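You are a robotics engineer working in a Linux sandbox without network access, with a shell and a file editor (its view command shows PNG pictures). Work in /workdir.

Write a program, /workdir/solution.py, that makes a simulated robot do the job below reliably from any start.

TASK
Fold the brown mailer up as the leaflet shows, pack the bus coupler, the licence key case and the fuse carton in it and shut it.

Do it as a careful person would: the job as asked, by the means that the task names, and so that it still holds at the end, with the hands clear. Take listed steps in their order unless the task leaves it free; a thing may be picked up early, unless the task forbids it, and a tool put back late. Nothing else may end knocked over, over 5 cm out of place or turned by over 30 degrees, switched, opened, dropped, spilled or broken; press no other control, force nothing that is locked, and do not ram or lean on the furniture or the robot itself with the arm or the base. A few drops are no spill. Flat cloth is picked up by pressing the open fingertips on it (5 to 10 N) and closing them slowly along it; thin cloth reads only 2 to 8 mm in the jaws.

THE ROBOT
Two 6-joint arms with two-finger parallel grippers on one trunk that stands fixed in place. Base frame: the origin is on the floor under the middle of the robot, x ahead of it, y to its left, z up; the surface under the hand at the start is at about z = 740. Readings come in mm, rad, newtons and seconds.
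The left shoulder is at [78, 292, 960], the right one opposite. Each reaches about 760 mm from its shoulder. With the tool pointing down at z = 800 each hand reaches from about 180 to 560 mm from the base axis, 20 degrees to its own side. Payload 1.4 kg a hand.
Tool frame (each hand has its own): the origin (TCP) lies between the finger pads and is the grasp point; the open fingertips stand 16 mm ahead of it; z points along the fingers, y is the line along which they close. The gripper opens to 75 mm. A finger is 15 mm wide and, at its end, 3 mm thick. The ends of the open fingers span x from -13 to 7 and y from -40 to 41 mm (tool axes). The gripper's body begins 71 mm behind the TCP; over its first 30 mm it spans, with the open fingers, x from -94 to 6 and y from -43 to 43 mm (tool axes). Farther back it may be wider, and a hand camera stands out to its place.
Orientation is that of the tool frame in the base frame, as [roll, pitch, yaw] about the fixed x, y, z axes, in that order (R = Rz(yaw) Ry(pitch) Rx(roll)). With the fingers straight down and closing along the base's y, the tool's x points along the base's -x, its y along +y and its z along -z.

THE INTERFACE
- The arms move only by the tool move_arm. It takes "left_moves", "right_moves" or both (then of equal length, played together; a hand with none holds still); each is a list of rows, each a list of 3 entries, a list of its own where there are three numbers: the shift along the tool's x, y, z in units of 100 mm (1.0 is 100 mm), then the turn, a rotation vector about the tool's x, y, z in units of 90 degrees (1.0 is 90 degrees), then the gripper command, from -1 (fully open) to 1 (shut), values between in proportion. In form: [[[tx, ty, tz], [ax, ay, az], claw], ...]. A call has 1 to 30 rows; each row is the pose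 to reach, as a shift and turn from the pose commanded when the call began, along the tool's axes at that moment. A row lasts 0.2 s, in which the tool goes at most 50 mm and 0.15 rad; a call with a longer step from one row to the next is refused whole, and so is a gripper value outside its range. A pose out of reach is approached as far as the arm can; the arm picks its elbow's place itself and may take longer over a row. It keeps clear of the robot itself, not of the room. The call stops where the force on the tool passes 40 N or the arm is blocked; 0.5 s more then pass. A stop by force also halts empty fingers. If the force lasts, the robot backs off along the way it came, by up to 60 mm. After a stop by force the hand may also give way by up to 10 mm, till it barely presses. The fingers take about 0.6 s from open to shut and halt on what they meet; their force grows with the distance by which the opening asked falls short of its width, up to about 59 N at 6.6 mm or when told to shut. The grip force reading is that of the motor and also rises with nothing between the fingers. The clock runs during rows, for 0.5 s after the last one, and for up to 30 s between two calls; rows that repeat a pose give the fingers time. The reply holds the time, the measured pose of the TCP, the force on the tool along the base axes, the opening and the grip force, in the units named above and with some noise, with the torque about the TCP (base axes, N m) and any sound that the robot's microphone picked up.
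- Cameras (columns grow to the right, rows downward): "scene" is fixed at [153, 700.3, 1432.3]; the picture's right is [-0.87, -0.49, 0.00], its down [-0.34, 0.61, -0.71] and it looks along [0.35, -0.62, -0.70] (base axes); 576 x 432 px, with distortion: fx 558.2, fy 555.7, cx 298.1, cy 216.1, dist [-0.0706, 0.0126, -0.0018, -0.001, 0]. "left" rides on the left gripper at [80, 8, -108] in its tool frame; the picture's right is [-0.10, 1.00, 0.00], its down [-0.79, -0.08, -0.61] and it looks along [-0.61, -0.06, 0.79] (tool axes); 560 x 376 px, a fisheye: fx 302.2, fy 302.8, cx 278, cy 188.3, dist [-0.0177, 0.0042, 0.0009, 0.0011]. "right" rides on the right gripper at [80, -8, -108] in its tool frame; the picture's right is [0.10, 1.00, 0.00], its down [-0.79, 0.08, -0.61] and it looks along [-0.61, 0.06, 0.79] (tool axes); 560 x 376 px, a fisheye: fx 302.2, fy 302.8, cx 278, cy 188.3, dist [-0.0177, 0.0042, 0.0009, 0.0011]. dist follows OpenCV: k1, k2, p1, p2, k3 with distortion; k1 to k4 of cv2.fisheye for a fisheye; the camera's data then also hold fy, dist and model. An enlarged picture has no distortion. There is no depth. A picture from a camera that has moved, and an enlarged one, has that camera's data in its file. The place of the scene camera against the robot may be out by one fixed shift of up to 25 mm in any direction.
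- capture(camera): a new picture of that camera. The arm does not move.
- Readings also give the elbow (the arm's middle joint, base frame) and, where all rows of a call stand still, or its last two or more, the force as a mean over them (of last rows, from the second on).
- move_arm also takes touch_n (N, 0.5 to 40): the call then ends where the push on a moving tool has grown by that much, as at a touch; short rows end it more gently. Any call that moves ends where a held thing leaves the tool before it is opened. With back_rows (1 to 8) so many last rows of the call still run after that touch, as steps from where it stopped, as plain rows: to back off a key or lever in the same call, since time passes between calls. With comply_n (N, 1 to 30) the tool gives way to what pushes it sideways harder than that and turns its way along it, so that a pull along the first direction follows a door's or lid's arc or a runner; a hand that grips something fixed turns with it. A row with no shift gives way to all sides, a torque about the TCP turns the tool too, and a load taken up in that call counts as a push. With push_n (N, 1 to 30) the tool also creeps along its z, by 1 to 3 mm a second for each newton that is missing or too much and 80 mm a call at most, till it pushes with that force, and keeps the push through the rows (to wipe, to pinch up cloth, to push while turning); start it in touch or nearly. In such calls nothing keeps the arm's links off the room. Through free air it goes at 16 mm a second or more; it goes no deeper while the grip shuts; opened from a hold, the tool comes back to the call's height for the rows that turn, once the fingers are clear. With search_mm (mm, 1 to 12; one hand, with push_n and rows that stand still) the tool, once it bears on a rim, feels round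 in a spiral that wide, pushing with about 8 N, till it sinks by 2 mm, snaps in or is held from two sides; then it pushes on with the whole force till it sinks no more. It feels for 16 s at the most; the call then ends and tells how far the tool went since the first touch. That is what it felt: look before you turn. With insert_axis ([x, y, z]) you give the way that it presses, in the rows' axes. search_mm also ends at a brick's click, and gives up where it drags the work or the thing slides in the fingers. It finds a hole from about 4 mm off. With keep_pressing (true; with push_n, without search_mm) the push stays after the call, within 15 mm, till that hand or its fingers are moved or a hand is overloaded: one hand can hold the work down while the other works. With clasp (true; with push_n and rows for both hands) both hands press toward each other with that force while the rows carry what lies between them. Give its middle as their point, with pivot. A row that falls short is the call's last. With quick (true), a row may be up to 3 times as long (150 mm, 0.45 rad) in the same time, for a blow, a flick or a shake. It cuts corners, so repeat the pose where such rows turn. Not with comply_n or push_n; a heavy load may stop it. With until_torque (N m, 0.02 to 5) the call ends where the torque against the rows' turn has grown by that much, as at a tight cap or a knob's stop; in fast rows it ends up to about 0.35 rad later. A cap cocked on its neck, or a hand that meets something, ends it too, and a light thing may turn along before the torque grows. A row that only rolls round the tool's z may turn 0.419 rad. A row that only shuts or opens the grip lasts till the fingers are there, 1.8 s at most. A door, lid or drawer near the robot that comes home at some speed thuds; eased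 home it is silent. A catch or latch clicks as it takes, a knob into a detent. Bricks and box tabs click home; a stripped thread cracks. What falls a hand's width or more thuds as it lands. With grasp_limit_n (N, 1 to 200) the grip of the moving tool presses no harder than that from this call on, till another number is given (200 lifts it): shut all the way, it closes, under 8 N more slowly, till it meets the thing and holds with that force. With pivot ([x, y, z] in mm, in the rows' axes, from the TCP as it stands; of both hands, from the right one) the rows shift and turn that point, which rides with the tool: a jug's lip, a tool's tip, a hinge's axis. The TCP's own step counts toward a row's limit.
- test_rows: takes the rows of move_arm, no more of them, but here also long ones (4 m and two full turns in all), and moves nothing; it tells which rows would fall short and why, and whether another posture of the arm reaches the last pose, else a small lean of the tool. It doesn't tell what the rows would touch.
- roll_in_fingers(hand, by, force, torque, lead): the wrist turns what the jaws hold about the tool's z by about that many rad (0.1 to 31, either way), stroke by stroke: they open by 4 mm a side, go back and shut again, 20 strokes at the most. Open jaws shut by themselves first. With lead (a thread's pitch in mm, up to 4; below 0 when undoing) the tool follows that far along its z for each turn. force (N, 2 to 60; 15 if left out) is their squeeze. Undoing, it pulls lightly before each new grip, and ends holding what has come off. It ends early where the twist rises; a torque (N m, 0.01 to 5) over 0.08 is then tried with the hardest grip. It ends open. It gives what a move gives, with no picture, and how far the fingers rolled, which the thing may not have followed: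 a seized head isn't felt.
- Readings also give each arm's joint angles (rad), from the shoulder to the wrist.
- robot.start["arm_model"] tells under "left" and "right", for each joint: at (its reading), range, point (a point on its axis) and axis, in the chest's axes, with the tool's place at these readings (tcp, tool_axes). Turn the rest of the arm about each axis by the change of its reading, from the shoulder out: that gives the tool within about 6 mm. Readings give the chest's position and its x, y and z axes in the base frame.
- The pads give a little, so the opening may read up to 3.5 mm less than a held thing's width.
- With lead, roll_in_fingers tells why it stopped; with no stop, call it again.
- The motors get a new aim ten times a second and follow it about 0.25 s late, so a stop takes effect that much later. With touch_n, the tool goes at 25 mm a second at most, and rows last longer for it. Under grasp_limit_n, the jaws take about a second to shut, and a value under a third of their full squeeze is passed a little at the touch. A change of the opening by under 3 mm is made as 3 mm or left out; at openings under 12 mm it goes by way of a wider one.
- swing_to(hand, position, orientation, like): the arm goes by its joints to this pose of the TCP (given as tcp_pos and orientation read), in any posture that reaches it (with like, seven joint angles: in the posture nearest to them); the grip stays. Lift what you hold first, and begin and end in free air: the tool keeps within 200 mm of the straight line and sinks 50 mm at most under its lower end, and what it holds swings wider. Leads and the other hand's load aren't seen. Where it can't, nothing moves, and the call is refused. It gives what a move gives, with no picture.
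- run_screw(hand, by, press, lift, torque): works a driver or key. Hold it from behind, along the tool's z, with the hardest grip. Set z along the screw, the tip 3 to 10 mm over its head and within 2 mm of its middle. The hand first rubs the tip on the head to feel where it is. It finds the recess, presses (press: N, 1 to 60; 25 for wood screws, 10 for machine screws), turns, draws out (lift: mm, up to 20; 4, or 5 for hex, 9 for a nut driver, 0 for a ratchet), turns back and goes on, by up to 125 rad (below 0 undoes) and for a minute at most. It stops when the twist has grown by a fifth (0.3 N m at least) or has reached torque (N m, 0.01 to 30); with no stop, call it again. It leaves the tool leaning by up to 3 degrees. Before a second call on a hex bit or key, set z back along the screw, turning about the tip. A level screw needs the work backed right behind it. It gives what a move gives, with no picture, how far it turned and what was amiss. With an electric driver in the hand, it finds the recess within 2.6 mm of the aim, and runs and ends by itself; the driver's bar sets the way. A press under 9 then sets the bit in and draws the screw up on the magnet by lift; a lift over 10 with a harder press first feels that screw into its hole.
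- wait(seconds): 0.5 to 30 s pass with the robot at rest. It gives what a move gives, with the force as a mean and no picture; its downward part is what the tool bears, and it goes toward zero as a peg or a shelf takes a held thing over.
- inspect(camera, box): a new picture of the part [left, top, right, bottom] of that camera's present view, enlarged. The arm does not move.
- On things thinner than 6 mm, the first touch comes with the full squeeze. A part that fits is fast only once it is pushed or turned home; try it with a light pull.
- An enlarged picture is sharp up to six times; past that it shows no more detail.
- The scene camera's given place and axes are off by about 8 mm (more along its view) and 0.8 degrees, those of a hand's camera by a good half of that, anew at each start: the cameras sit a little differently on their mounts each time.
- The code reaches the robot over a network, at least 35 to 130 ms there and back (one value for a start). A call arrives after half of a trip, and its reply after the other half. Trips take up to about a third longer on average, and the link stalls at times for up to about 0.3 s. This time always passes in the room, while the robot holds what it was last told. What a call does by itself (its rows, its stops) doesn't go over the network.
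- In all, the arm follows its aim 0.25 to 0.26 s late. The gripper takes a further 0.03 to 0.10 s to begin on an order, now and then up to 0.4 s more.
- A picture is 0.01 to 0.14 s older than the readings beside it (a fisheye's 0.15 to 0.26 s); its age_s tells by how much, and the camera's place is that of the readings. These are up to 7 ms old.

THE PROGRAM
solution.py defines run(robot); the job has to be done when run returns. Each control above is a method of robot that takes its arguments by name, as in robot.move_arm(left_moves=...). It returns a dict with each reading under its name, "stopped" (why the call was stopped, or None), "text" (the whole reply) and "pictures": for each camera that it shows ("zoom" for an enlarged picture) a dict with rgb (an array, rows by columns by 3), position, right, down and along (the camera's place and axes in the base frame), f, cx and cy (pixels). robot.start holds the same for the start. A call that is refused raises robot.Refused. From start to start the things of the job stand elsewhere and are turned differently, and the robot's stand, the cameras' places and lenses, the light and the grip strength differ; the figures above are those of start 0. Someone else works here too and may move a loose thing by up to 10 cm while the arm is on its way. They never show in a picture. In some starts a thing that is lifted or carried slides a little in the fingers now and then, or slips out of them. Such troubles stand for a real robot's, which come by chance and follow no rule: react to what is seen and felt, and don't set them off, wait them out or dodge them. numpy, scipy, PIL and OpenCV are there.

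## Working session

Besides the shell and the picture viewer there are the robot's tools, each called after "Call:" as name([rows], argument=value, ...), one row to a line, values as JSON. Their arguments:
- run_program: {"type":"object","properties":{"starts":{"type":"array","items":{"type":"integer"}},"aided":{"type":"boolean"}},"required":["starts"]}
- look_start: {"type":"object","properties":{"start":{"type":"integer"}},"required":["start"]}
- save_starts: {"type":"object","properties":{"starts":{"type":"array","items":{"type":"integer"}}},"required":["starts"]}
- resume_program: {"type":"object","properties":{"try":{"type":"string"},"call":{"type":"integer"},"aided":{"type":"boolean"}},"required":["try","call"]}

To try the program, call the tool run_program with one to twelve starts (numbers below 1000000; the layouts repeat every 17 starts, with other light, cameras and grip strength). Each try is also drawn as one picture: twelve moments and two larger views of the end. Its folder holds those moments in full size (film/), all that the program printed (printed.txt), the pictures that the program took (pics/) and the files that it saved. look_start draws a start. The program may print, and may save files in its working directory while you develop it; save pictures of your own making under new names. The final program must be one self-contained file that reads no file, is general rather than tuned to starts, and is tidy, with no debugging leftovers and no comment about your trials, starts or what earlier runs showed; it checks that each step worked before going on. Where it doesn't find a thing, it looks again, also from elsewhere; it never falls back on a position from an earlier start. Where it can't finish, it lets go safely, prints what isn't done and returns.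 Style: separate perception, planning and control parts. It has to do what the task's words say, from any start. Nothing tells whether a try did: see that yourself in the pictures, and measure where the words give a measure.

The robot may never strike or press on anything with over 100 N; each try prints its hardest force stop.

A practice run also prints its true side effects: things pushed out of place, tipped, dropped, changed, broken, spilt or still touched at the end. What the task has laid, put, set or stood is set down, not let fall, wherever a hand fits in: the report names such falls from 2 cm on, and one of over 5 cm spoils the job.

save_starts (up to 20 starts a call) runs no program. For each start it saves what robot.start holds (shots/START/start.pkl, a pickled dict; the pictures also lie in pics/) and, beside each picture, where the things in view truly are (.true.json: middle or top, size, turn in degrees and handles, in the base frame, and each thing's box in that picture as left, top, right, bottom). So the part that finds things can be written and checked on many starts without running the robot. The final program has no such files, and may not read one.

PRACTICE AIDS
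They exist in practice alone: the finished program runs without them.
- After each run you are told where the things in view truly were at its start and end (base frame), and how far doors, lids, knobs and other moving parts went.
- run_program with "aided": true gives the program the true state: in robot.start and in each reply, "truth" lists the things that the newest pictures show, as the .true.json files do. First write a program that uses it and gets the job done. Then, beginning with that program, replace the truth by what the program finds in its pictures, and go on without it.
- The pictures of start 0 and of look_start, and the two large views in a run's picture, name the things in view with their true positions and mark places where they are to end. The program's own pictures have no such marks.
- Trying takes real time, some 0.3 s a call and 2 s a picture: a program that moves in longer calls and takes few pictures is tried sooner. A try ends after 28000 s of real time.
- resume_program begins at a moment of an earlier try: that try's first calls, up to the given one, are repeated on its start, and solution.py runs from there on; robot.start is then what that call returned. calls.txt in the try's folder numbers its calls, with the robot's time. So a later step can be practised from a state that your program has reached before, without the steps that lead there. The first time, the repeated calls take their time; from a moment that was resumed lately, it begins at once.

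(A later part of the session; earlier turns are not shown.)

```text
truly, at the end (base frame, mm): brown mailer middle [398.0, 0.0, 741.0], turned -84.0 degrees; licence key case middle [403.0, 2.0, 767.0], turned -82.0 degrees; fuse carton middle [400.0, 0.0, 783.0], turned 98.0 degrees; earplugs middle [302.0, -460.0, 762.0], turned -90.0 degrees; folded blue t-shirt middle [496.0, -412.0, 771.0], turned -89.0 degrees; brown mailer left wall top middle [389.0, 85.0, 813.0], turned to 89.8 degrees (shut 90.0, open 0.0); brown mailer right wall top middle [406.0, -84.0, 813.0], turned to 88.5 degrees (shut 90.0, open 0.0); folded blue t-shirt middle [498.0, -408.0, 750.0], turned -91.0 degrees; brown mailer left outer wall middle [389.0, 88.0, 777.0], turned to 89.6 degrees (shut 90.0, open 0.0); brown mailer left inner wall middle [390.0, 81.0, 778.0], turned to 89.6 degrees (shut 90.0, open 0.0); brown mailer left lid wing middle [392.0, 77.0, 784.0], turned to 90.9 degrees (shut 90.0, open 0.0); brown mailer right outer wall middle [407.0, -88.0, 777.0], turned to 89.6 degrees (shut 90.0, open 0.0); brown mailer right inner wall middle [406.0, -81.0, 778.0], turned to 90.9 degrees (shut 90.0, open 0.0); brown mailer right lid wing middle [408.0, -76.0, 784.0], turned to 90.9 degrees (shut 90.0, open 0.0); brown mailer lid middle [398.0, 0.0, 810.0], turned to 91.6 degrees (shut 90.0, open 0.0); brown mailer front wall middle [346.0, -5.0, 777.0], turned to 89.3 degrees (shut 90.0, open 0.0)
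truly, parts that move: brown mailer left front ear turns from 90 (shut) to 0 (open) degrees: -0 at the start, -10.4 to 156.9 on the way, 89.5 at the end; brown mailer front wall turns from 90 (shut) to 0 (open) degrees: 0 at the start, -0.1 to 140.1 on the way, 89.3 at the end; brown mailer left outer wall turns from 90 (shut) to 0 (open) degrees: -0 at the start, -0 to 90.3 on the way, 89.6 at the end; brown mailer left wall top turns from 90 (shut) to 0 (open) degrees: -0 at the start, -0 to 94.9 on the way, 89.8 at the end; brown mailer right front ear turns from 90 (shut) to 0 (open) degrees: -0 at the start, -10.4 to 152.3 on the way, 89.5 at the end; brown mailer left inner wall turns from 90 (shut) to 0 (open) degrees: -0 at the start, -0 to 111.2 on the way, 89.6 at the end; brown mailer left back ear turns from 90 (shut) to 0 (open) degrees: 0 at the start, -27 to 150.6 on the way, 89.5 at the end; brown mailer back wall turns from 90 (shut) to 0 (open) degrees: -0 at the start, -0 to 146.3 on the way, 91.1 at the end
The mailer is folded, packed and shut.

start 180: the program ran to its end; ended at 975 s after 474 calls; force stops 0; side effects: none; picture: runs/109_start180/film.png
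truly, at the start (base frame, mm): brown mailer middle [407.0, 117.0, 741.0], turned -96.0 degrees; bus coupler middle [555.0, -187.0, 748.0], turned 165.0 degrees; brown mailer inside top [411.0, 117.0, 743.0], turned -96.0 degrees; licence key case middle [351.0, -192.0, 748.0], turned -108.0 degrees; fuse carton middle [566.0, 302.0, 748.0], turned -129.0 degrees; brown mailer right front ear middle [312.0, 18.0, 741.0], turned to -0.0 degrees (shut 90.0, open 0.0); brown mailer right inner wall middle [388.0, -83.0, 741.0], turned to -0.0 degrees (shut 90.0, open 0.0); brown mailer right wall top middle [391.0, -45.0, 741.0], turned to -0.0 degrees (shut 90.0, open 0.0); brown mailer front wall middle [321.0, 126.0, 741.0], turned to 0.0 degrees (shut 90.0, open 0.0); brown mailer right outer wall middle [395.0, -6.0, 741.0], turned to -0.0 degrees (shut 90.0, open 0.0); brown mailer left front ear middle [333.0, 233.0, 741.0], turned to -0.0 degrees (shut 90.0, open 0.0); brown mailer left outer wall middle [419.0, 241.0, 741.0], turned to -0.0 degrees (shut 90.0, open 0.0); brown mailer left wall top middle [423.0, 279.0, 741.0], turned to -0.0 degrees (shut 90.0, open 0.0); brown mailer right back ear middle [482.0, 2.0, 741.0], turned to 0.0 degrees (shut 90.0, open 0.0); brown mailer back wall middle [494.0, 109.0, 741.0], turned to -0.0 degrees (shut 90.0, open 0.0); brown mailer left back ear middle [503.0, 216.0, 741.0], turned to 0.0 degrees (shut 90.0, open 0.0)
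truly, at the end (base frame, mm): brown mailer middle [399.0, 4.0, 741.0], turned -87.0 degrees; bus coupler middle [408.0, 1.0, 751.0], turned -88.0 degrees; brown mailer inside top [403.0, 4.0, 743.0], turned -87.0 degrees; licence key case middle [404.0, 4.0, 767.0], turned -88.0 degrees; fuse carton middle [402.0, -2.0, 783.0], turned 94.0 degrees; earplugs middle [302.0, -460.0, 762.0], turned -90.0 degrees; brown mailer left wall top middle [395.0, 89.0, 812.0], turned to 91.1 degrees (shut 90.0, open 0.0); folded blue t-shirt middle [496.0, -412.0, 771.0], turned -89.0 degrees; brown mailer right wall top middle [403.0, -81.0, 813.0], turned to 88.3 degrees (shut 90.0, open 0.0); brown mailer left front ear middle [366.0, 88.0, 776.0], turned to 89.5 degrees (shut 90.0, open 0.0); brown mailer left outer wall middle [395.0, 93.0, 777.0], turned to 89.6 degrees (shut 90.0, open 0.0); folded blue t-shirt middle [498.0, -408.0, 750.0], turned -91.0 degrees; brown mailer left inner wall middle [395.0, 86.0, 778.0], turned to 88.3 degrees (shut 90.0, open 0.0); brown mailer left lid wing middle [398.0, 80.0, 784.0], turned to 92.1 degrees (shut 90.0, open 0.0); brown mailer right outer wall middle [404.0, -84.0, 777.0], turned to 89.6 degrees (shut 90.0, open 0.0); brown mailer right inner wall middle [403.0, -77.0, 778.0], turned to 91.1 degrees (shut 90.0, open 0.0)
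truly, parts that move: brown mailer right front ear turns from 90 (shut) to 0 (open) degrees: -0 at the start, -9.1 to 150 on the way, 89.5 at the end; brown mailer right inner wall turns from 90 (shut) to 0 (open) degrees: -0 at the start, -0 to 111.1 on the way, 91.1 at the end; brown mailer right wall top turns from 90 (shut) to 0 (open) degrees: -0 at the start, -0 to 94.5 on the way, 88.3 at the end; brown mailer front wall turns from 90 (shut) to 0 (open) degrees: 0 at the start, 0 to 139.5 on the way, 89.3 at the end; brown mailer right outer wall turns from 90 (shut) to 0 (open) degrees: -0 at the start, -0 to 90.3 on the way, 89.6 at the end; brown mailer left front ear turns from 90 (shut) to 0 (open) degrees: -0 at the start, -9.1 to 155.7 on the way, 89.5 at the end; brown mailer left outer wall turns from 90 (shut) to 0 (open) degrees: -0 at the start, -0 to 90.3 on the way, 89.6 at the end; brown mailer left wall top turns from 90 (shut) to 0 (open) degrees: -0 at the start, -0 to 93.4 on the way, 91.1 at the end
The mailer is folded, packed and shut.

start 181: the program ran to its end; ended at 961 s after 452 calls; force stops 0; side effects: none; picture: runs/109_start181/film.png
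truly, at the start (base frame, mm): brown mailer middle [321.0, -25.0, 741.0], turned -61.0 degrees; bus coupler middle [292.0, -301.0, 748.0], turned 17.0 degrees; brown mailer inside top [324.0, -23.0, 743.0], turned -61.0 degrees; licence key case middle [429.0, -309.0, 748.0], turned -86.0 degrees; fuse carton middle [584.0, 208.0, 748.0], turned -153.0 degrees; brown mailer right front ear middle [299.0, -160.0, 741.0], turned to -0.0 degrees (shut 90.0, open 0.0); brown mailer right wall top middle [400.0, -166.0, 741.0], turned to -0.0 degrees (shut 90.0, open 0.0); brown mailer right inner wall middle [419.0, -200.0, 741.0], turned to -0.0 degrees (shut 90.0, open 0.0); brown mailer right outer wall middle [381.0, -133.0, 741.0], turned to -0.0 degrees (shut 90.0, open 0.0); brown mailer left outer wall middle [260.0, 84.0, 741.0], turned to -0.0 degrees (shut 90.0, open 0.0); brown mailer left front ear middle [193.0, 28.0, 741.0], turned to -0.0 degrees (shut 90.0, open 0.0); brown mailer left wall top middle [241.0, 117.0, 741.0], turned to -0.0 degrees (shut 90.0, open 0.0); brown mailer left back ear middle [342.0, 111.0, 741.0], turned to 0.0 degrees (shut 90.0, open 0.0); brown mailer front wall middle [245.0, -67.0, 741.0], turned to 0.0 degrees (shut 90.0, open 0.0); brown mailer left inner wall middle [222.0, 151.0, 741.0], turned to -0.0 degrees (shut 90.0, open 0.0); brown mailer back wall middle [397.0, 18.0, 741.0], turned to -0.0 degrees (shut 90.0, open 0.0)
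truly, at the end (base frame, mm): brown mailer middle [386.0, 4.0, 741.0], turned -88.0 degrees; brown mailer inside top [390.0, 4.0, 743.0], turned -88.0 degrees; licence key case middle [389.0, 4.0, 767.0], turned 94.0 degrees; fuse carton middle [390.0, 1.0, 783.0], turned 91.0 degrees; folded blue t-shirt middle [395.0, -512.0, 771.0], turned -89.0 degrees; brown mailer left wall top middle [383.0, 89.0, 813.0], turned to 89.6 degrees (shut 90.0, open 0.0); earplugs middle [202.0, -560.0, 762.0], turned -90.0 degrees; folded blue t-shirt middle [398.0, -508.0, 750.0], turned -91.0 degrees; brown mailer right wall top middle [389.0, -81.0, 813.0], turned to 90.3 degrees (shut 90.0, open 0.0); brown mailer left outer wall middle [383.0, 93.0, 777.0], turned to 89.6 degrees (shut 90.0, open 0.0); brown mailer left inner wall middle [383.0, 86.0, 778.0], turned to 89.9 degrees (shut 90.0, open 0.0); brown mailer left lid wing middle [386.0, 81.0, 784.0], turned to 91.3 degrees (shut 90.0, open 0.0); brown mailer right outer wall middle [389.0, -84.0, 777.0], turned to 89.6 degrees (shut 90.0, open 0.0); brown mailer right inner wall middle [388.0, -77.0, 778.0], turned to 89.2 degrees (shut 90.0, open 0.0); brown mailer right lid wing middle [391.0, -72.0, 784.0], turned to 91.6 degrees (shut 90.0, open 0.0); black terminal plug middle [465.0, 532.0, 751.0], turned -96.0 degrees
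truly, parts that move: brown mailer right front ear turns from 90 (shut) to 0 (open) degrees: -0 at the start, -11.3 to 153.7 on the way, 89.5 at the end; brown mailer right wall top turns from 90 (shut) to 0 (open) degrees: -0 at the start, -0 to 95.3 on the way, 90.3 at the end; brown mailer right inner wall turns from 90 (shut) to 0 (open) degrees: -0 at the start, -0 to 111.4 on the way, 89.2 at the end; brown mailer right outer wall turns from 90 (shut) to 0 (open) degrees: -0 at the start, -0 to 90.3 on the way, 89.6 at the end; brown mailer left outer wall turns from 90 (shut) to 0 (open) degrees: -0 at the start, -0 to 90.3 on the way, 89.6 at the end; brown mailer left front ear turns from 90 (shut) to 0 (open) degrees: -0 at the start, -11.3 to 152 on the way, 89.5 at the end; brown mailer left wall top turns from 90 (shut) to 0 (open) degrees: -0 at the start, -0 to 97.5 on the way, 89.6 at the end; brown mailer left back ear turns from 90 (shut) to 0 (open) degrees: 0 at the start, -27.9 to 148.5 on the way, 89.5 at the end
The mailer is folded, packed and shut.

start 182: the program ran to its end; ended at 1091 s after 509 calls; force stops 0; side effects: none; picture: runs/109_start182/film.png
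truly, at the start (base frame, mm): brown mailer middle [506.0, 98.0, 741.0], turned 62.0 degrees; bus coupler middle [301.0, -159.0, 748.0], turned -120.0 degrees; brown mailer inside top [502.0, 100.0, 743.0], turned 62.0 degrees; licence key case middle [451.0, -189.0, 748.0], turned 101.0 degrees; fuse carton middle [546.0, 451.0, 748.0], turned 115.0 degrees; brown mailer left lid wing middle [306.0, 86.0, 741.0], turned to 0.0 degrees (shut 90.0, open 0.0); brown mailer left back ear middle [380.0, 42.0, 741.0], turned to 0.0 degrees (shut 90.0, open 0.0); brown mailer left inner wall middle [413.0, -80.0, 741.0], turned to -0.0 degrees (shut 90.0, open 0.0); brown mailer tuck flap middle [280.0, 216.0, 741.0], turned to -0.0 degrees (shut 90.0, open 0.0); brown mailer lid middle [353.0, 178.0, 741.0], turned to -0.0 degrees (shut 90.0, open 0.0); brown mailer left wall top middle [430.0, -46.0, 741.0], turned to -0.0 degrees (shut 90.0, open 0.0); brown mailer left outer wall middle [448.0, -12.0, 741.0], turned to -0.0 degrees (shut 90.0, open 0.0); brown mailer back wall middle [428.0, 138.0, 741.0], turned to -0.0 degrees (shut 90.0, open 0.0); brown mailer right lid wing middle [401.0, 269.0, 741.0], turned to 0.0 degrees (shut 90.0, open 0.0); brown mailer right back ear middle [479.0, 233.0, 741.0], turned to 0.0 degrees (shut 90.0, open 0.0); brown mailer left front ear middle [532.0, -37.0, 741.0], turned to -0.0 degrees (shut 90.0, open 0.0)
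truly, at the end (base frame, mm): brown mailer middle [380.0, 4.0, 741.0], turned -88.0 degrees; brown mailer inside top [384.0, 4.0, 743.0], turned -88.0 degrees; licence key case middle [382.0, -2.0, 767.0], turned -89.0 degrees; fuse carton middle [381.0, -5.0, 783.0], turned 91.0 degrees; earplugs middle [302.0, -460.0, 762.0], turned -90.0 degrees; brown mailer left wall top middle [377.0, 89.0, 813.0], turned to 88.7 degrees (shut 90.0, open 0.0); brown mailer right wall top middle [383.0, -82.0, 813.0], turned to 89.8 degrees (shut 90.0, open 0.0); folded blue t-shirt middle [496.0, -412.0, 771.0], turned -89.0 degrees; brown mailer left outer wall middle [377.0, 92.0, 777.0], turned to 89.6 degrees (shut 90.0, open 0.0); brown mailer right outer wall middle [384.0, -85.0, 777.0], turned to 89.6 degrees (shut 90.0, open 0.0); brown mailer right inner wall middle [383.0, -78.0, 778.0], turned to 89.6 degrees (shut 90.0, open 0.0); brown mailer left inner wall middle [377.0, 85.0, 778.0], turned to 90.7 degrees (shut 90.0, open 0.0); brown mailer right lid wing middle [385.0, -73.0, 784.0], turned to 90.7 degrees (shut 90.0, open 0.0); folded blue t-shirt middle [498.0, -408.0, 750.0], turned -91.0 degrees; brown mailer left lid wing middle [380.0, 80.0, 784.0], turned to 91.5 degrees (shut 90.0, open 0.0); brown mailer lid middle [380.0, 4.0, 810.0], turned to 91.6 degrees (shut 90.0, open 0.0)
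truly, parts that move: brown mailer left lid wing turns from 90 (shut) to 0 (open) degrees: 0 at the start, 0 to 157.2 on the way, 91.5 at the end; brown mailer left back ear turns from 90 (shut) to 0 (open) degrees: 0 at the start, -25.9 to 151.1 on the way, 89.5 at the end; brown mailer left inner wall turns from 90 (shut) to 0 (open) degrees: -0 at the start, -0 to 112 on the way, 90.7 at the end; brown mailer tuck flap turns from 90 (shut) to 0 (open) degrees: -0 at the start, -0 to 120.7 on the way, 88 at the end; brown mailer lid turns from 90 (shut) to 0 (open) degrees: -0 at the start, -5.6 to 91.6 on the way, 91.6 at the end; brown mailer left wall top turns from 90 (shut) to 0 (open) degrees: -0 at the start, -0 to 96.3 on the way, 88.7 at the end; brown mailer left outer wall turns from 90 (shut) to 0 (open) degrees: -0 at the start, -0 to 90.3 on the way, 89.6 at the end; brown mailer back wall turns from 90 (shut) to 0 (open) degrees: -0 at the start, -0 to 146 on the way, 91.1 at the end
The mailer is folded, packed and shut.

start 183: the program ran to its end; ended at 946 s after 466 calls; force stops 0; side effects: none; picture: runs/109_start183/film.png
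truly, at the start (base frame, mm): brown mailer middle [463.0, 64.0, 741.0], turned 124.0 degrees; bus coupler middle [301.0, -253.0, 748.0], turned -111.0 degrees; brown mailer inside top [460.0, 62.0, 743.0], turned 124.0 degrees; licence key case middle [500.0, -251.0, 748.0], turned 60.0 degrees; fuse carton middle [461.0, 307.0, 748.0], turned 95.0 degrees; brown mailer left lid wing middle [380.0, -118.0, 741.0], turned to 0.0 degrees (shut 90.0, open 0.0); brown mailer tuck flap middle [253.0, -79.0, 741.0], turned to -0.0 degrees (shut 90.0, open 0.0); brown mailer lid middle [321.0, -33.0, 741.0], turned to -0.0 degrees (shut 90.0, open 0.0); brown mailer right lid wing middle [263.0, 52.0, 741.0], turned to 0.0 degrees (shut 90.0, open 0.0); brown mailer left back ear middle [453.0, -73.0, 741.0], turned to 0.0 degrees (shut 90.0, open 0.0); brown mailer right back ear middle [332.0, 105.0, 741.0], turned to 0.0 degrees (shut 90.0, open 0.0); brown mailer back wall middle [391.0, 15.0, 741.0], turned to -0.0 degrees (shut 90.0, open 0.0); brown mailer right wall top middle [371.0, 198.0, 741.0], turned to -0.0 degrees (shut 90.0, open 0.0); brown mailer right outer wall middle [393.0, 166.0, 741.0], turned to -0.0 degrees (shut 90.0, open 0.0); brown mailer right inner wall middle [350.0, 230.0, 741.0], turned to -0.0 degrees (shut 90.0, open 0.0); brown mailer left outer wall middle [533.0, -38.0, 741.0], turned to -0.0 degrees (shut 90.0, open 0.0)
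truly, at the end (base frame, mm): brown mailer middle [414.0, -1.0, 741.0], turned -89.0 degrees; bus coupler middle [422.0, 2.0, 751.0], turned -90.0 degrees; brown mailer inside top [418.0, -1.0, 743.0], turned -89.0 degrees; licence key case middle [420.0, 2.0, 767.0], turned 90.0 degrees; fuse carton middle [418.0, -8.0, 783.0], turned 91.0 degrees; folded blue t-shirt middle [395.0, -462.0, 771.0], turned -89.0 degrees; folded blue t-shirt middle [398.0, -458.0, 750.0], turned -91.0 degrees; earplugs middle [202.0, -510.0, 762.0], turned -90.0 degrees; brown mailer right wall top middle [416.0, -86.0, 813.0], turned to 89.1 degrees (shut 90.0, open 0.0); brown mailer left wall top middle [412.0, 84.0, 813.0], turned to 88.3 degrees (shut 90.0, open 0.0); brown mailer right outer wall middle [416.0, -90.0, 777.0], turned to 89.6 degrees (shut 90.0, open 0.0); brown mailer left outer wall middle [412.0, 87.0, 777.0], turned to 89.6 degrees (shut 90.0, open 0.0); brown mailer right inner wall middle [416.0, -82.0, 778.0], turned to 90.3 degrees (shut 90.0, open 0.0); brown mailer right lid wing middle [418.0, -77.0, 784.0], turned to 91.8 degrees (shut 90.0, open 0.0); brown mailer left inner wall middle [412.0, 80.0, 778.0], turned to 91.1 degrees (shut 90.0, open 0.0); brown mailer left lid wing middle [415.0, 75.0, 784.0], turned to 91.3 degrees (shut 90.0, open 0.0)
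truly, parts that move: brown mailer left lid wing turns from 90 (shut) to 0 (open) degrees: 0 at the start, 0 to 155.4 on the way, 91.3 at the end; brown mailer tuck flap turns from 90 (shut) to 0 (open) degrees: -0 at the start, -0.1 to 115.9 on the way, 88.1 at the end; brown mailer lid turns from 90 (shut) to 0 (open) degrees: -0 at the start, -7.1 to 91.6 on the way, 91.6 at the end; brown mailer right lid wing turns from 90 (shut) to 0 (open) degrees: 0 at the start, 0 to 157.8 on the way, 91.8 at the end; brown mailer left back ear turns from 90 (shut) to 0 (open) degrees: 0 at the start, -25.8 to 150.6 on the way, 89.5 at the end; brown mailer right back ear turns from 90 (shut) to 0 (open) degrees: 0 at the start, -25.8 to 146.9 on the way, 89.4 at the end; brown mailer back wall turns from 90 (shut) to 0 (open) degrees: -0 at the start, -0 to 145.9 on the way, 91.1 at the end; brown mailer right wall top turns from 90 (shut) to 0 (open) degrees: -0 at the start, -0 to 97.8 on the way, 89.1 at the end
The mailer is folded, packed and shut.

start 184: the program ran to its end; ended at 931 s after 439 calls; force stops 0; side effects: none; picture: runs/109_start184/film.png
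truly, at the start (base frame, mm): brown mailer middle [437.0, -77.0, 741.0], turned -55.0 degrees; bus coupler middle [336.0, -365.0, 748.0], turned 114.0 degrees; brown mailer inside top [440.0, -74.0, 743.0], turned -55.0 degrees; licence key case middle [458.0, -339.0, 748.0], turned -165.0 degrees; fuse carton middle [471.0, 195.0, 748.0], turned -151.0 degrees; brown mailer left front ear middle [305.0, -38.0, 741.0], turned to -0.0 degrees (shut 90.0, open 0.0); brown mailer left wall top middle [343.0, 56.0, 741.0], turned to -0.0 degrees (shut 90.0, open 0.0); brown mailer left inner wall middle [321.0, 87.0, 741.0], turned to -0.0 degrees (shut 90.0, open 0.0); brown mailer left outer wall middle [366.0, 25.0, 741.0], turned to -0.0 degrees (shut 90.0, open 0.0); brown mailer left back ear middle [445.0, 61.0, 741.0], turned to 0.0 degrees (shut 90.0, open 0.0); brown mailer front wall middle [366.0, -127.0, 741.0], turned to 0.0 degrees (shut 90.0, open 0.0); earplugs middle [302.0, -610.0, 762.0], turned -90.0 degrees; brown mailer back wall middle [508.0, -27.0, 741.0], turned to -0.0 degrees (shut 90.0, open 0.0); brown mailer left lid wing middle [518.0, 106.0, 741.0], turned to 0.0 degrees (shut 90.0, open 0.0); brown mailer right front ear middle [429.0, -214.0, 741.0], turned to -0.0 degrees (shut 90.0, open 0.0); brown mailer lid middle [578.0, 22.0, 741.0], turned to -0.0 degrees (shut 90.0, open 0.0)
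truly, at the end (base frame, mm): brown mailer middle [393.0, 0.0, 741.0], turned -90.0 degrees; brown mailer inside top [397.0, 0.0, 743.0], turned -90.0 degrees; licence key case middle [396.0, 1.0, 767.0], turned -87.0 degrees; fuse carton middle [398.0, -4.0, 783.0], turned 92.0 degrees; brown mailer left wall top middle [393.0, 86.0, 813.0], turned to 88.7 degrees (shut 90.0, open 0.0); brown mailer right wall top middle [393.0, -85.0, 812.0], turned to 90.4 degrees (shut 90.0, open 0.0); brown mailer left outer wall middle [393.0, 89.0, 777.0], turned to 89.6 degrees (shut 90.0, open 0.0); brown mailer right outer wall middle [393.0, -88.0, 777.0], turned to 89.6 degrees (shut 90.0, open 0.0); brown mailer left inner wall middle [393.0, 82.0, 778.0], turned to 90.7 degrees (shut 90.0, open 0.0); brown mailer left lid wing middle [395.0, 77.0, 784.0], turned to 91.3 degrees (shut 90.0, open 0.0); brown mailer right inner wall middle [393.0, -81.0, 778.0], turned to 89.0 degrees (shut 90.0, open 0.0); brown mailer right lid wing middle [396.0, -76.0, 784.0], turned to 91.8 degrees (shut 90.0, open 0.0); earplugs middle [302.0, -610.0, 762.0], turned -90.0 degrees; folded blue t-shirt middle [495.0, -562.0, 771.0], turned -89.0 degrees; brown mailer lid middle [393.0, 0.0, 810.0], turned to 91.6 degrees (shut 90.0, open 0.0); brown mailer front wall middle [341.0, 0.0, 777.0], turned to 89.3 degrees (shut 90.0, open 0.0)
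truly, parts that move: brown mailer left front ear turns from 90 (shut) to 0 (open) degrees: -0 at the start, -9.9 to 152.8 on the way, 89.5 at the end; brown mailer left wall top turns from 90 (shut) to 0 (open) degrees: -0 at the start, -0 to 93.9 on the way, 88.7 at the end; brown mailer left inner wall turns from 90 (shut) to 0 (open) degrees: -0 at the start, -0 to 113 on the way, 90.7 at the end; brown mailer left outer wall turns from 90 (shut) to 0 (open) degrees: -0 at the start, -0 to 90.2 on the way, 89.6 at the end; brown mailer left back ear turns from 90 (shut) to 0 (open) degrees: 0 at the start, -26.1 to 150.5 on the way, 89.5 at the end; brown mailer front wall turns from 90 (shut) to 0 (open) degrees: 0 at the start, 0 to 139.9 on the way, 89.3 at the end; brown mailer back wall turns from 90 (shut) to 0 (open) degrees: -0 at the start, -0 to 146 on the way, 91.1 at the end; brown mailer left lid wing turns from 90 (shut) to 0 (open) degrees: 0 at the start, -0.4 to 155.5 on the way, 91.3 at the end
The mailer is folded, packed and shut.

start 185: the program ran to its end; ended at 1017 s after 489 calls; force stops 0; side effects: none; picture: runs/109_start185/film.png
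truly, at the start (base frame, mm): brown mailer middle [450.0, -11.0, 741.0], turned -78.0 degrees; bus coupler middle [613.0, -157.0, 748.0], turned 20.0 degrees; brown mailer inside top [454.0, -10.0, 743.0], turned -78.0 degrees; licence key case middle [655.0, -274.0, 748.0], turned -55.0 degrees; fuse carton middle [491.0, 379.0, 748.0], turned 33.0 degrees; brown mailer left front ear middle [344.0, 76.0, 741.0], turned to -0.0 degrees (shut 90.0, open 0.0); brown mailer right front ear middle [390.0, -134.0, 741.0], turned to -0.0 degrees (shut 90.0, open 0.0); brown mailer left outer wall middle [424.0, 111.0, 741.0], turned to -0.0 degrees (shut 90.0, open 0.0); brown mailer left wall top middle [416.0, 148.0, 741.0], turned to -0.0 degrees (shut 90.0, open 0.0); brown mailer right outer wall middle [477.0, -132.0, 741.0], turned to -0.0 degrees (shut 90.0, open 0.0); brown mailer right wall top middle [485.0, -170.0, 741.0], turned to -0.0 degrees (shut 90.0, open 0.0); brown mailer front wall middle [366.0, -29.0, 741.0], turned to 0.0 degrees (shut 90.0, open 0.0); brown mailer left inner wall middle [408.0, 186.0, 741.0], turned to -0.0 degrees (shut 90.0, open 0.0); brown mailer right inner wall middle [493.0, -207.0, 741.0], turned to -0.0 degrees (shut 90.0, open 0.0); brown mailer left back ear middle [511.0, 113.0, 741.0], turned to 0.0 degrees (shut 90.0, open 0.0); brown mailer right back ear middle [557.0, -98.0, 741.0], turned to 0.0 degrees (shut 90.0, open 0.0)
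truly, at the end (base frame, mm): brown mailer middle [400.0, 1.0, 741.0], turned -88.0 degrees; brown mailer inside top [404.0, 1.0, 743.0], turned -88.0 degrees; licence key case middle [402.0, 0.0, 767.0], turned 92.0 degrees; fuse carton middle [403.0, -4.0, 783.0], turned -87.0 degrees; earplugs middle [402.0, -510.0, 762.0], turned -90.0 degrees; brown mailer left wall top middle [397.0, 86.0, 813.0], turned to 88.0 degrees (shut 90.0, open 0.0); brown mailer right wall top middle [402.0, -84.0, 813.0], turned to 88.0 degrees (shut 90.0, open 0.0); brown mailer left outer wall middle [397.0, 89.0, 777.0], turned to 89.6 degrees (shut 90.0, open 0.0); brown mailer left inner wall middle [397.0, 82.0, 778.0], turned to 91.4 degrees (shut 90.0, open 0.0); brown mailer right outer wall middle [403.0, -88.0, 777.0], turned to 89.6 degrees (shut 90.0, open 0.0); brown mailer left lid wing middle [400.0, 77.0, 784.0], turned to 91.9 degrees (shut 90.0, open 0.0); brown mailer right inner wall middle [402.0, -81.0, 778.0], turned to 91.5 degrees (shut 90.0, open 0.0); brown mailer right lid wing middle [405.0, -77.0, 784.0], turned to 89.2 degrees (shut 90.0, open 0.0); brown mailer lid middle [400.0, 1.0, 810.0], turned to 91.6 degrees (shut 90.0, open 0.0); brown mailer front wall middle [348.0, -1.0, 777.0], turned to 89.3 degrees (shut 90.0, open 0.0); brown mailer tuck flap middle [351.0, -1.0, 776.0], turned to 88.0 degrees (shut 90.0, open 0.0)
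truly, parts that move: brown mailer left front ear turns from 90 (shut) to 0 (open) degrees: -0 at the start, -5.7 to 156.6 on the way, 89.5 at the end; brown mailer right front ear turns from 90 (shut) to 0 (open) degrees: -0 at the start, -5.7 to 154.1 on the way, 89.5 at the end; brown mailer left outer wall turns from 90 (shut) to 0 (open) degrees: -0 at the start, -0.6 to 90.3 on the way, 89.6 at the end; brown mailer left wall top turns from 90 (shut) to 0 (open) degrees: -0 at the start, -0 to 91.8 on the way, 88 at the end; brown mailer right outer wall turns from 90 (shut) to 0 (open) degrees: -0 at the start, -0 to 90.3 on the way, 89.6 at the end; brown mailer right wall top turns from 90 (shut) to 0 (open) degrees: -0 at the start, -0 to 93.3 on the way, 88 at the end; brown mailer front wall turns from 90 (shut) to 0 (open) degrees: 0 at the start, 0 to 137.8 on the way, 89.3 at the end; brown mailer left inner wall turns from 90 (shut) to 0 (open) degrees: -0 at the start, -0 to 111.6 on the way, 91.4 at the end
The mailer is folded, packed and shut.
```

```bash
cd /workdir; ls runs/109_start174/film; python3 - <<'P'
import cv2,numpy as np,glob
T=[]
for s in range(174,186):
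    f=sorted(glob.glob(f'/workdir/runs/109_start{s}/pics/*_right.png'))[-2]
    im=cv2.imread(f); im=cv2.resize(im,(420,282)); cv2.putText(im,str(s),(5,20),0,0.7,(0,0,255),2); T.append(im)
cv2.imwrite('/workdir/tmp/m.png',np.vstack([np.hstack(T[i:i+4]) for i in (0,4,8)]))
P
```

```text
00_0s.png
01_41s.png
02_78s.png
03_112s.png
04_166s.png
05_240s.png
06_348s.png
07_481s.png
08_669s.png
09_785s.png
10_922s.png
11_1047s.png
```

View /workdir/tmp/m.png

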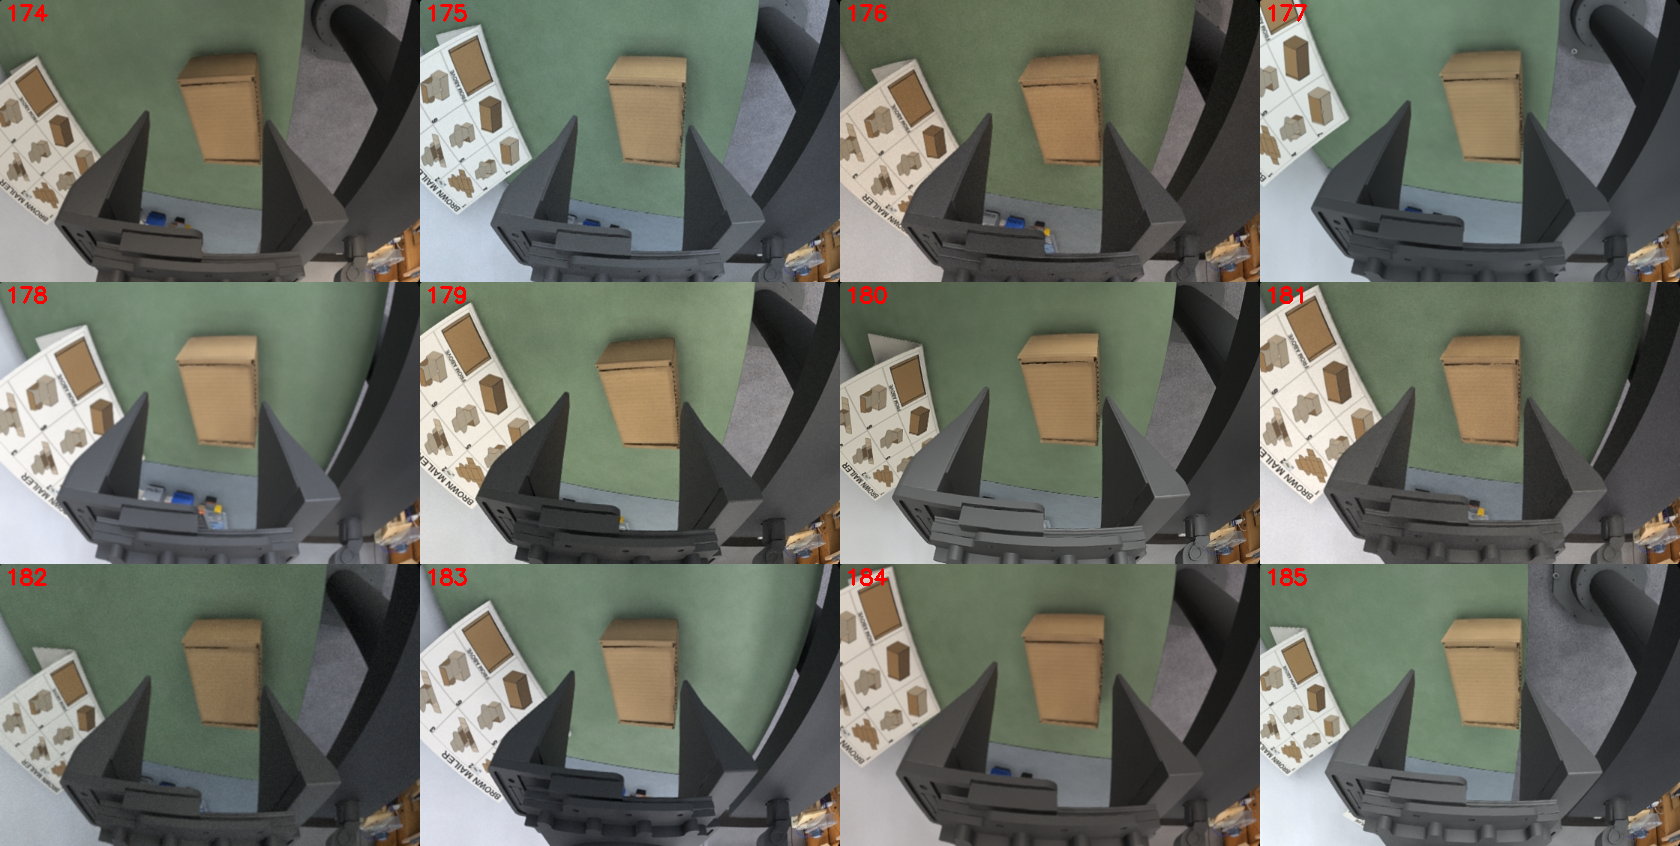

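View /workdir/runs/109_start182/film.png

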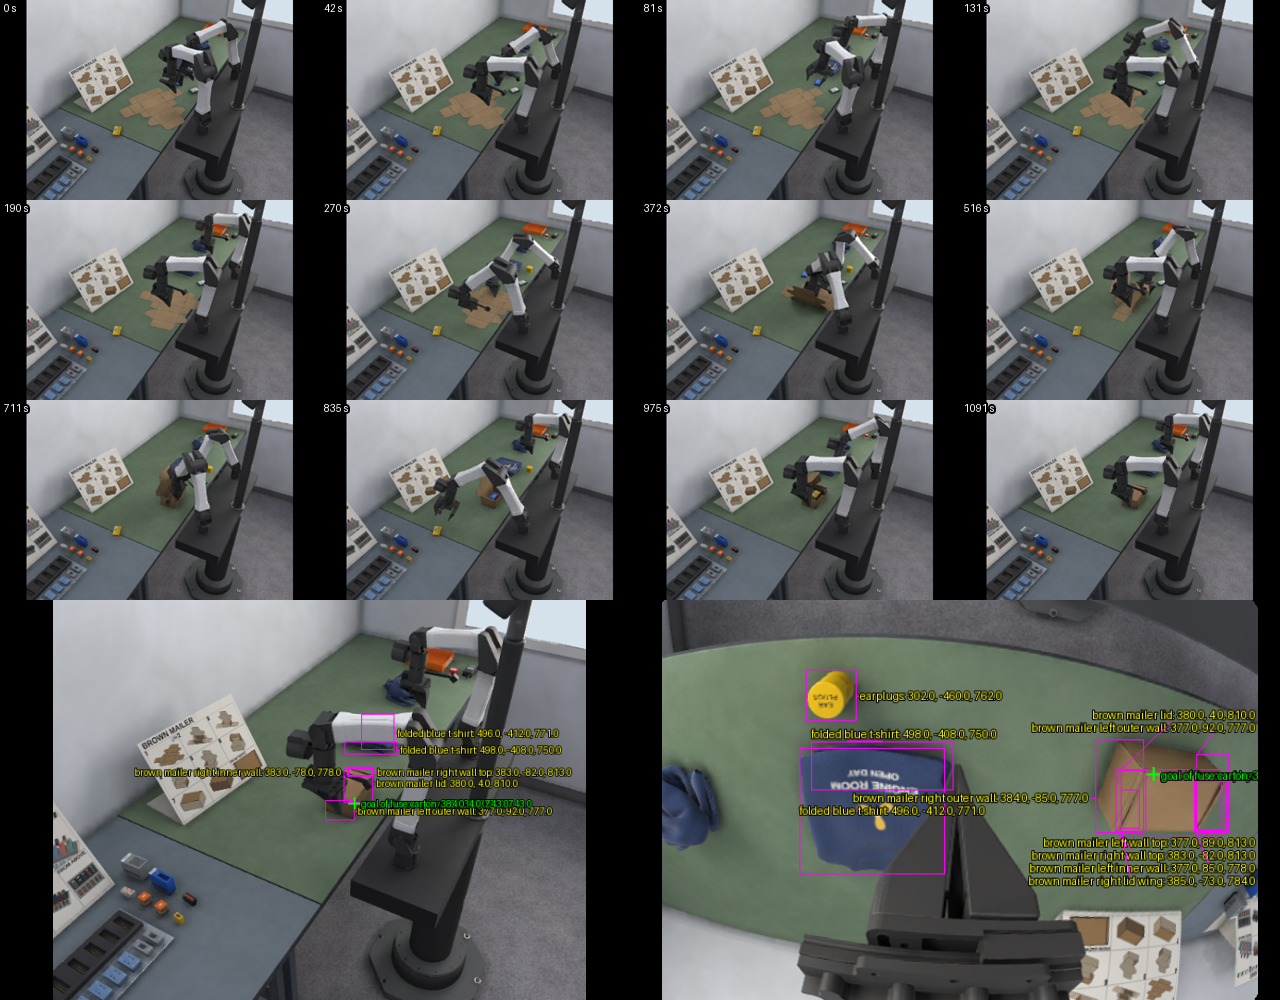

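Call:
run_program(starts=[186,187,188,189,190,191,192,193,194,195,196,197])

```text
start 186: the program ran to its end; ended at 1048 s after 508 calls; force stops 0; side effects: none; picture: runs/110_start186/film.png
truly, at the start (base frame, mm): brown mailer middle [294.0, -49.0, 741.0], turned -112.0 degrees; bus coupler middle [287.0, -300.0, 748.0], turned 95.0 degrees; brown mailer inside top [297.0, -50.0, 743.0], turned -112.0 degrees; licence key case middle [456.0, -303.0, 748.0], turned 50.0 degrees; fuse carton middle [599.0, 262.0, 748.0], turned -145.0 degrees; brown mailer left front ear middle [256.0, 84.0, 741.0], turned to -0.0 degrees (shut 90.0, open 0.0); brown mailer left outer wall middle [341.0, 66.0, 741.0], turned to -0.0 degrees (shut 90.0, open 0.0); brown mailer front wall middle [214.0, -15.0, 741.0], turned to 0.0 degrees (shut 90.0, open 0.0); brown mailer left wall top middle [356.0, 102.0, 741.0], turned to -0.0 degrees (shut 90.0, open 0.0); brown mailer left inner wall middle [370.0, 137.0, 741.0], turned to -0.0 degrees (shut 90.0, open 0.0); brown mailer left back ear middle [414.0, 18.0, 741.0], turned to 0.0 degrees (shut 90.0, open 0.0); brown mailer back wall middle [374.0, -82.0, 741.0], turned to -0.0 degrees (shut 90.0, open 0.0); brown mailer right front ear middle [173.0, -115.0, 741.0], turned to -0.0 degrees (shut 90.0, open 0.0); brown mailer right outer wall middle [246.0, -163.0, 741.0], turned to -0.0 degrees (shut 90.0, open 0.0); brown mailer right back ear middle [332.0, -181.0, 741.0], turned to 0.0 degrees (shut 90.0, open 0.0); brown mailer right wall top middle [231.0, -199.0, 741.0], turned to -0.0 degrees (shut 90.0, open 0.0)
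truly, at the end (base frame, mm): brown mailer middle [397.0, 6.0, 741.0], turned -87.0 degrees; licence key case middle [402.0, 8.0, 767.0], turned 93.0 degrees; fuse carton middle [402.0, 5.0, 783.0], turned 95.0 degrees; brown mailer left wall top middle [393.0, 91.0, 813.0], turned to 89.3 degrees (shut 90.0, open 0.0); earplugs middle [252.0, -560.0, 762.0], turned -90.0 degrees; brown mailer right wall top middle [401.0, -79.0, 813.0], turned to 90.1 degrees (shut 90.0, open 0.0); folded blue t-shirt middle [445.0, -512.0, 771.0], turned -89.0 degrees; brown mailer left outer wall middle [393.0, 94.0, 777.0], turned to 89.6 degrees (shut 90.0, open 0.0); brown mailer left inner wall middle [393.0, 87.0, 778.0], turned to 90.1 degrees (shut 90.0, open 0.0); brown mailer left lid wing middle [396.0, 82.0, 784.0], turned to 91.4 degrees (shut 90.0, open 0.0); folded blue t-shirt middle [448.0, -508.0, 750.0], turned -91.0 degrees; brown mailer right outer wall middle [402.0, -82.0, 777.0], turned to 89.6 degrees (shut 90.0, open 0.0); brown mailer right inner wall middle [401.0, -75.0, 778.0], turned to 89.3 degrees (shut 90.0, open 0.0); brown mailer right lid wing middle [403.0, -70.0, 784.0], turned to 91.9 degrees (shut 90.0, open 0.0); brown mailer lid middle [398.0, 6.0, 810.0], turned to 91.6 degrees (shut 90.0, open 0.0); brown mailer front wall middle [345.0, 4.0, 777.0], turned to 89.3 degrees (shut 90.0, open 0.0)
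truly, parts that move: brown mailer left front ear turns from 90 (shut) to 0 (open) degrees: -0 at the start, -10.2 to 147.7 on the way, 89.5 at the end; brown mailer left outer wall turns from 90 (shut) to 0 (open) degrees: -0 at the start, -0 to 90.3 on the way, 89.6 at the end; brown mailer front wall turns from 90 (shut) to 0 (open) degrees: 0 at the start, 0 to 140 on the way, 89.3 at the end; brown mailer left wall top turns from 90 (shut) to 0 (open) degrees: -0 at the start, -0 to 94.8 on the way, 89.3 at the end; brown mailer left inner wall turns from 90 (shut) to 0 (open) degrees: -0 at the start, -0.1 to 111.5 on the way, 90.1 at the end; brown mailer left back ear turns from 90 (shut) to 0 (open) degrees: 0 at the start, -24.9 to 149.3 on the way, 89.5 at the end; brown mailer back wall turns from 90 (shut) to 0 (open) degrees: -0 at the start, -0 to 145.6 on the way, 91.1 at the end; brown mailer right front ear turns from 90 (shut) to 0 (open) degrees: -0 at the start, -10.2 to 152.5 on the way, 89.5 at the end
Letting go while packing the fuse carton: stopped in row 5 (left hand): the held thing left the tool; the commanded pose is now the measured one
The mailer is folded, packed and shut.

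start 187: the program ran to its end; ended at 1024 s after 501 calls; force stops 0; side effects: none; picture: runs/110_start187/film.png
truly, at the start (base frame, mm): brown mailer middle [322.0, 86.0, 741.0], turned -57.0 degrees; bus coupler middle [506.0, -125.0, 748.0], turned 82.0 degrees; brown mailer inside top [325.0, 89.0, 743.0], turned -57.0 degrees; licence key case middle [243.0, -199.0, 748.0], turned 92.0 degrees; fuse carton middle [509.0, 365.0, 748.0], turned 171.0 degrees; brown mailer left back ear middle [336.0, 223.0, 741.0], turned to 0.0 degrees (shut 90.0, open 0.0); brown mailer back wall middle [395.0, 134.0, 741.0], turned to -0.0 degrees (shut 90.0, open 0.0); brown mailer left outer wall middle [255.0, 191.0, 741.0], turned to -0.0 degrees (shut 90.0, open 0.0); brown mailer left lid wing middle [411.0, 266.0, 741.0], turned to 0.0 degrees (shut 90.0, open 0.0); brown mailer left wall top middle [234.0, 223.0, 741.0], turned to -0.0 degrees (shut 90.0, open 0.0); brown mailer right front ear middle [308.0, -50.0, 741.0], turned to -0.0 degrees (shut 90.0, open 0.0); brown mailer lid middle [467.0, 180.0, 741.0], turned to -0.0 degrees (shut 90.0, open 0.0); brown mailer left inner wall middle [214.0, 255.0, 741.0], turned to -0.0 degrees (shut 90.0, open 0.0); brown mailer front wall middle [249.0, 40.0, 741.0], turned to 0.0 degrees (shut 90.0, open 0.0); brown mailer left front ear middle [192.0, 131.0, 741.0], turned to -0.0 degrees (shut 90.0, open 0.0); brown mailer right outer wall middle [389.0, -18.0, 741.0], turned to -0.0 degrees (shut 90.0, open 0.0)
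truly, at the end (base frame, mm): brown mailer middle [392.0, 1.0, 741.0], turned -87.0 degrees; bus coupler middle [399.0, 1.0, 751.0], turned 92.0 degrees; licence key case middle [397.0, 4.0, 767.0], turned 91.0 degrees; fuse carton middle [396.0, -6.0, 783.0], turned 92.0 degrees; folded blue t-shirt middle [391.0, -402.0, 771.0], turned -91.0 degrees; earplugs middle [202.0, -460.0, 762.0], turned -90.0 degrees; folded blue t-shirt middle [397.0, -400.0, 750.0], turned -93.0 degrees; brown mailer left wall top middle [388.0, 86.0, 813.0], turned to 88.9 degrees (shut 90.0, open 0.0); brown mailer right wall top middle [396.0, -84.0, 813.0], turned to 90.3 degrees (shut 90.0, open 0.0); brown mailer left outer wall middle [388.0, 89.0, 777.0], turned to 89.6 degrees (shut 90.0, open 0.0); brown mailer left inner wall middle [388.0, 82.0, 778.0], turned to 90.5 degrees (shut 90.0, open 0.0); brown mailer left lid wing middle [390.0, 77.0, 784.0], turned to 91.5 degrees (shut 90.0, open 0.0); brown mailer right outer wall middle [396.0, -88.0, 777.0], turned to 89.6 degrees (shut 90.0, open 0.0); brown mailer right inner wall middle [396.0, -81.0, 778.0], turned to 89.2 degrees (shut 90.0, open 0.0); brown mailer right lid wing middle [398.0, -75.0, 784.0], turned to 91.7 degrees (shut 90.0, open 0.0); brown mailer lid middle [392.0, 1.0, 810.0], turned to 91.6 degrees (shut 90.0, open 0.0)
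truly, parts that move: brown mailer left back ear turns from 90 (shut) to 0 (open) degrees: 0 at the start, -27.9 to 148.2 on the way, 89.5 at the end; brown mailer back wall turns from 90 (shut) to 0 (open) degrees: -0 at the start, -0 to 147.2 on the way, 91.1 at the end; brown mailer left outer wall turns from 90 (shut) to 0 (open) degrees: -0 at the start, -0 to 90.3 on the way, 89.6 at the end; brown mailer left lid wing turns from 90 (shut) to 0 (open) degrees: 0 at the start, -0.1 to 156.8 on the way, 91.5 at the end; brown mailer left wall top turns from 90 (shut) to 0 (open) degrees: -0 at the start, -0 to 98.1 on the way, 88.9 at the end; brown mailer right front ear turns from 90 (shut) to 0 (open) degrees: -0 at the start, -5.5 to 150.2 on the way, 89.5 at the end; brown mailer lid turns from 90 (shut) to 0 (open) degrees: -0 at the start, -8.3 to 91.6 on the way, 91.6 at the end; brown mailer left inner wall turns from 90 (shut) to 0 (open) degrees: -0 at the start, -0 to 112.7 on the way, 90.5 at the end
Letting go while packing the fuse carton: the fuse carton no longer lies where it was seen
The mailer is folded, packed and shut.

start 188: the program ran to its end; ended at 1082 s after 507 calls; force stops 0; side effects: none; picture: runs/110_start188/film.png
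truly, at the start (base frame, mm): brown mailer middle [427.0, 135.0, 741.0], turned 88.0 degrees; bus coupler middle [369.0, -219.0, 748.0], turned 3.0 degrees; brown mailer inside top [423.0, 135.0, 743.0], turned 88.0 degrees; licence key case middle [609.0, -133.0, 748.0], turned -153.0 degrees; fuse carton middle [476.0, 418.0, 748.0], turned 94.0 degrees; brown mailer right back ear middle [345.0, 245.0, 741.0], turned to 0.0 degrees (shut 90.0, open 0.0); brown mailer back wall middle [340.0, 138.0, 741.0], turned to -0.0 degrees (shut 90.0, open 0.0); brown mailer left lid wing middle [252.0, 37.0, 741.0], turned to 0.0 degrees (shut 90.0, open 0.0); brown mailer right lid wing middle [258.0, 244.0, 741.0], turned to 0.0 degrees (shut 90.0, open 0.0); brown mailer left back ear middle [338.0, 30.0, 741.0], turned to 0.0 degrees (shut 90.0, open 0.0); brown mailer lid middle [254.0, 141.0, 741.0], turned to -0.0 degrees (shut 90.0, open 0.0); brown mailer right outer wall middle [431.0, 259.0, 741.0], turned to -0.0 degrees (shut 90.0, open 0.0); brown mailer right wall top middle [432.0, 298.0, 741.0], turned to -0.0 degrees (shut 90.0, open 0.0); brown mailer left inner wall middle [420.0, -66.0, 741.0], turned to -0.0 degrees (shut 90.0, open 0.0); brown mailer left wall top middle [422.0, -28.0, 741.0], turned to -0.0 degrees (shut 90.0, open 0.0); brown mailer left outer wall middle [423.0, 11.0, 741.0], turned to -0.0 degrees (shut 90.0, open 0.0)
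truly, at the end (base frame, mm): brown mailer middle [397.0, 3.0, 741.0], turned -88.0 degrees; brown mailer inside top [401.0, 3.0, 743.0], turned -88.0 degrees; licence key case middle [398.0, 4.0, 767.0], turned -89.0 degrees; fuse carton middle [397.0, -1.0, 783.0], turned 92.0 degrees; earplugs middle [252.0, -460.0, 762.0], turned -90.0 degrees; folded blue t-shirt middle [445.0, -412.0, 771.0], turned -89.0 degrees; folded blue t-shirt middle [448.0, -408.0, 750.0], turned -91.0 degrees; brown mailer left wall top middle [393.0, 88.0, 813.0], turned to 89.9 degrees (shut 90.0, open 0.0); brown mailer right wall top middle [400.0, -82.0, 813.0], turned to 89.7 degrees (shut 90.0, open 0.0); brown mailer left outer wall middle [393.0, 92.0, 777.0], turned to 89.6 degrees (shut 90.0, open 0.0); brown mailer right outer wall middle [400.0, -85.0, 777.0], turned to 89.6 degrees (shut 90.0, open 0.0); brown mailer left inner wall middle [394.0, 84.0, 778.0], turned to 89.6 degrees (shut 90.0, open 0.0); brown mailer left lid wing middle [396.0, 80.0, 784.0], turned to 91.4 degrees (shut 90.0, open 0.0); brown mailer right inner wall middle [400.0, -78.0, 778.0], turned to 89.7 degrees (shut 90.0, open 0.0); brown mailer right lid wing middle [402.0, -73.0, 784.0], turned to 90.6 degrees (shut 90.0, open 0.0); brown mailer lid middle [397.0, 3.0, 810.0], turned to 91.6 degrees (shut 90.0, open 0.0)
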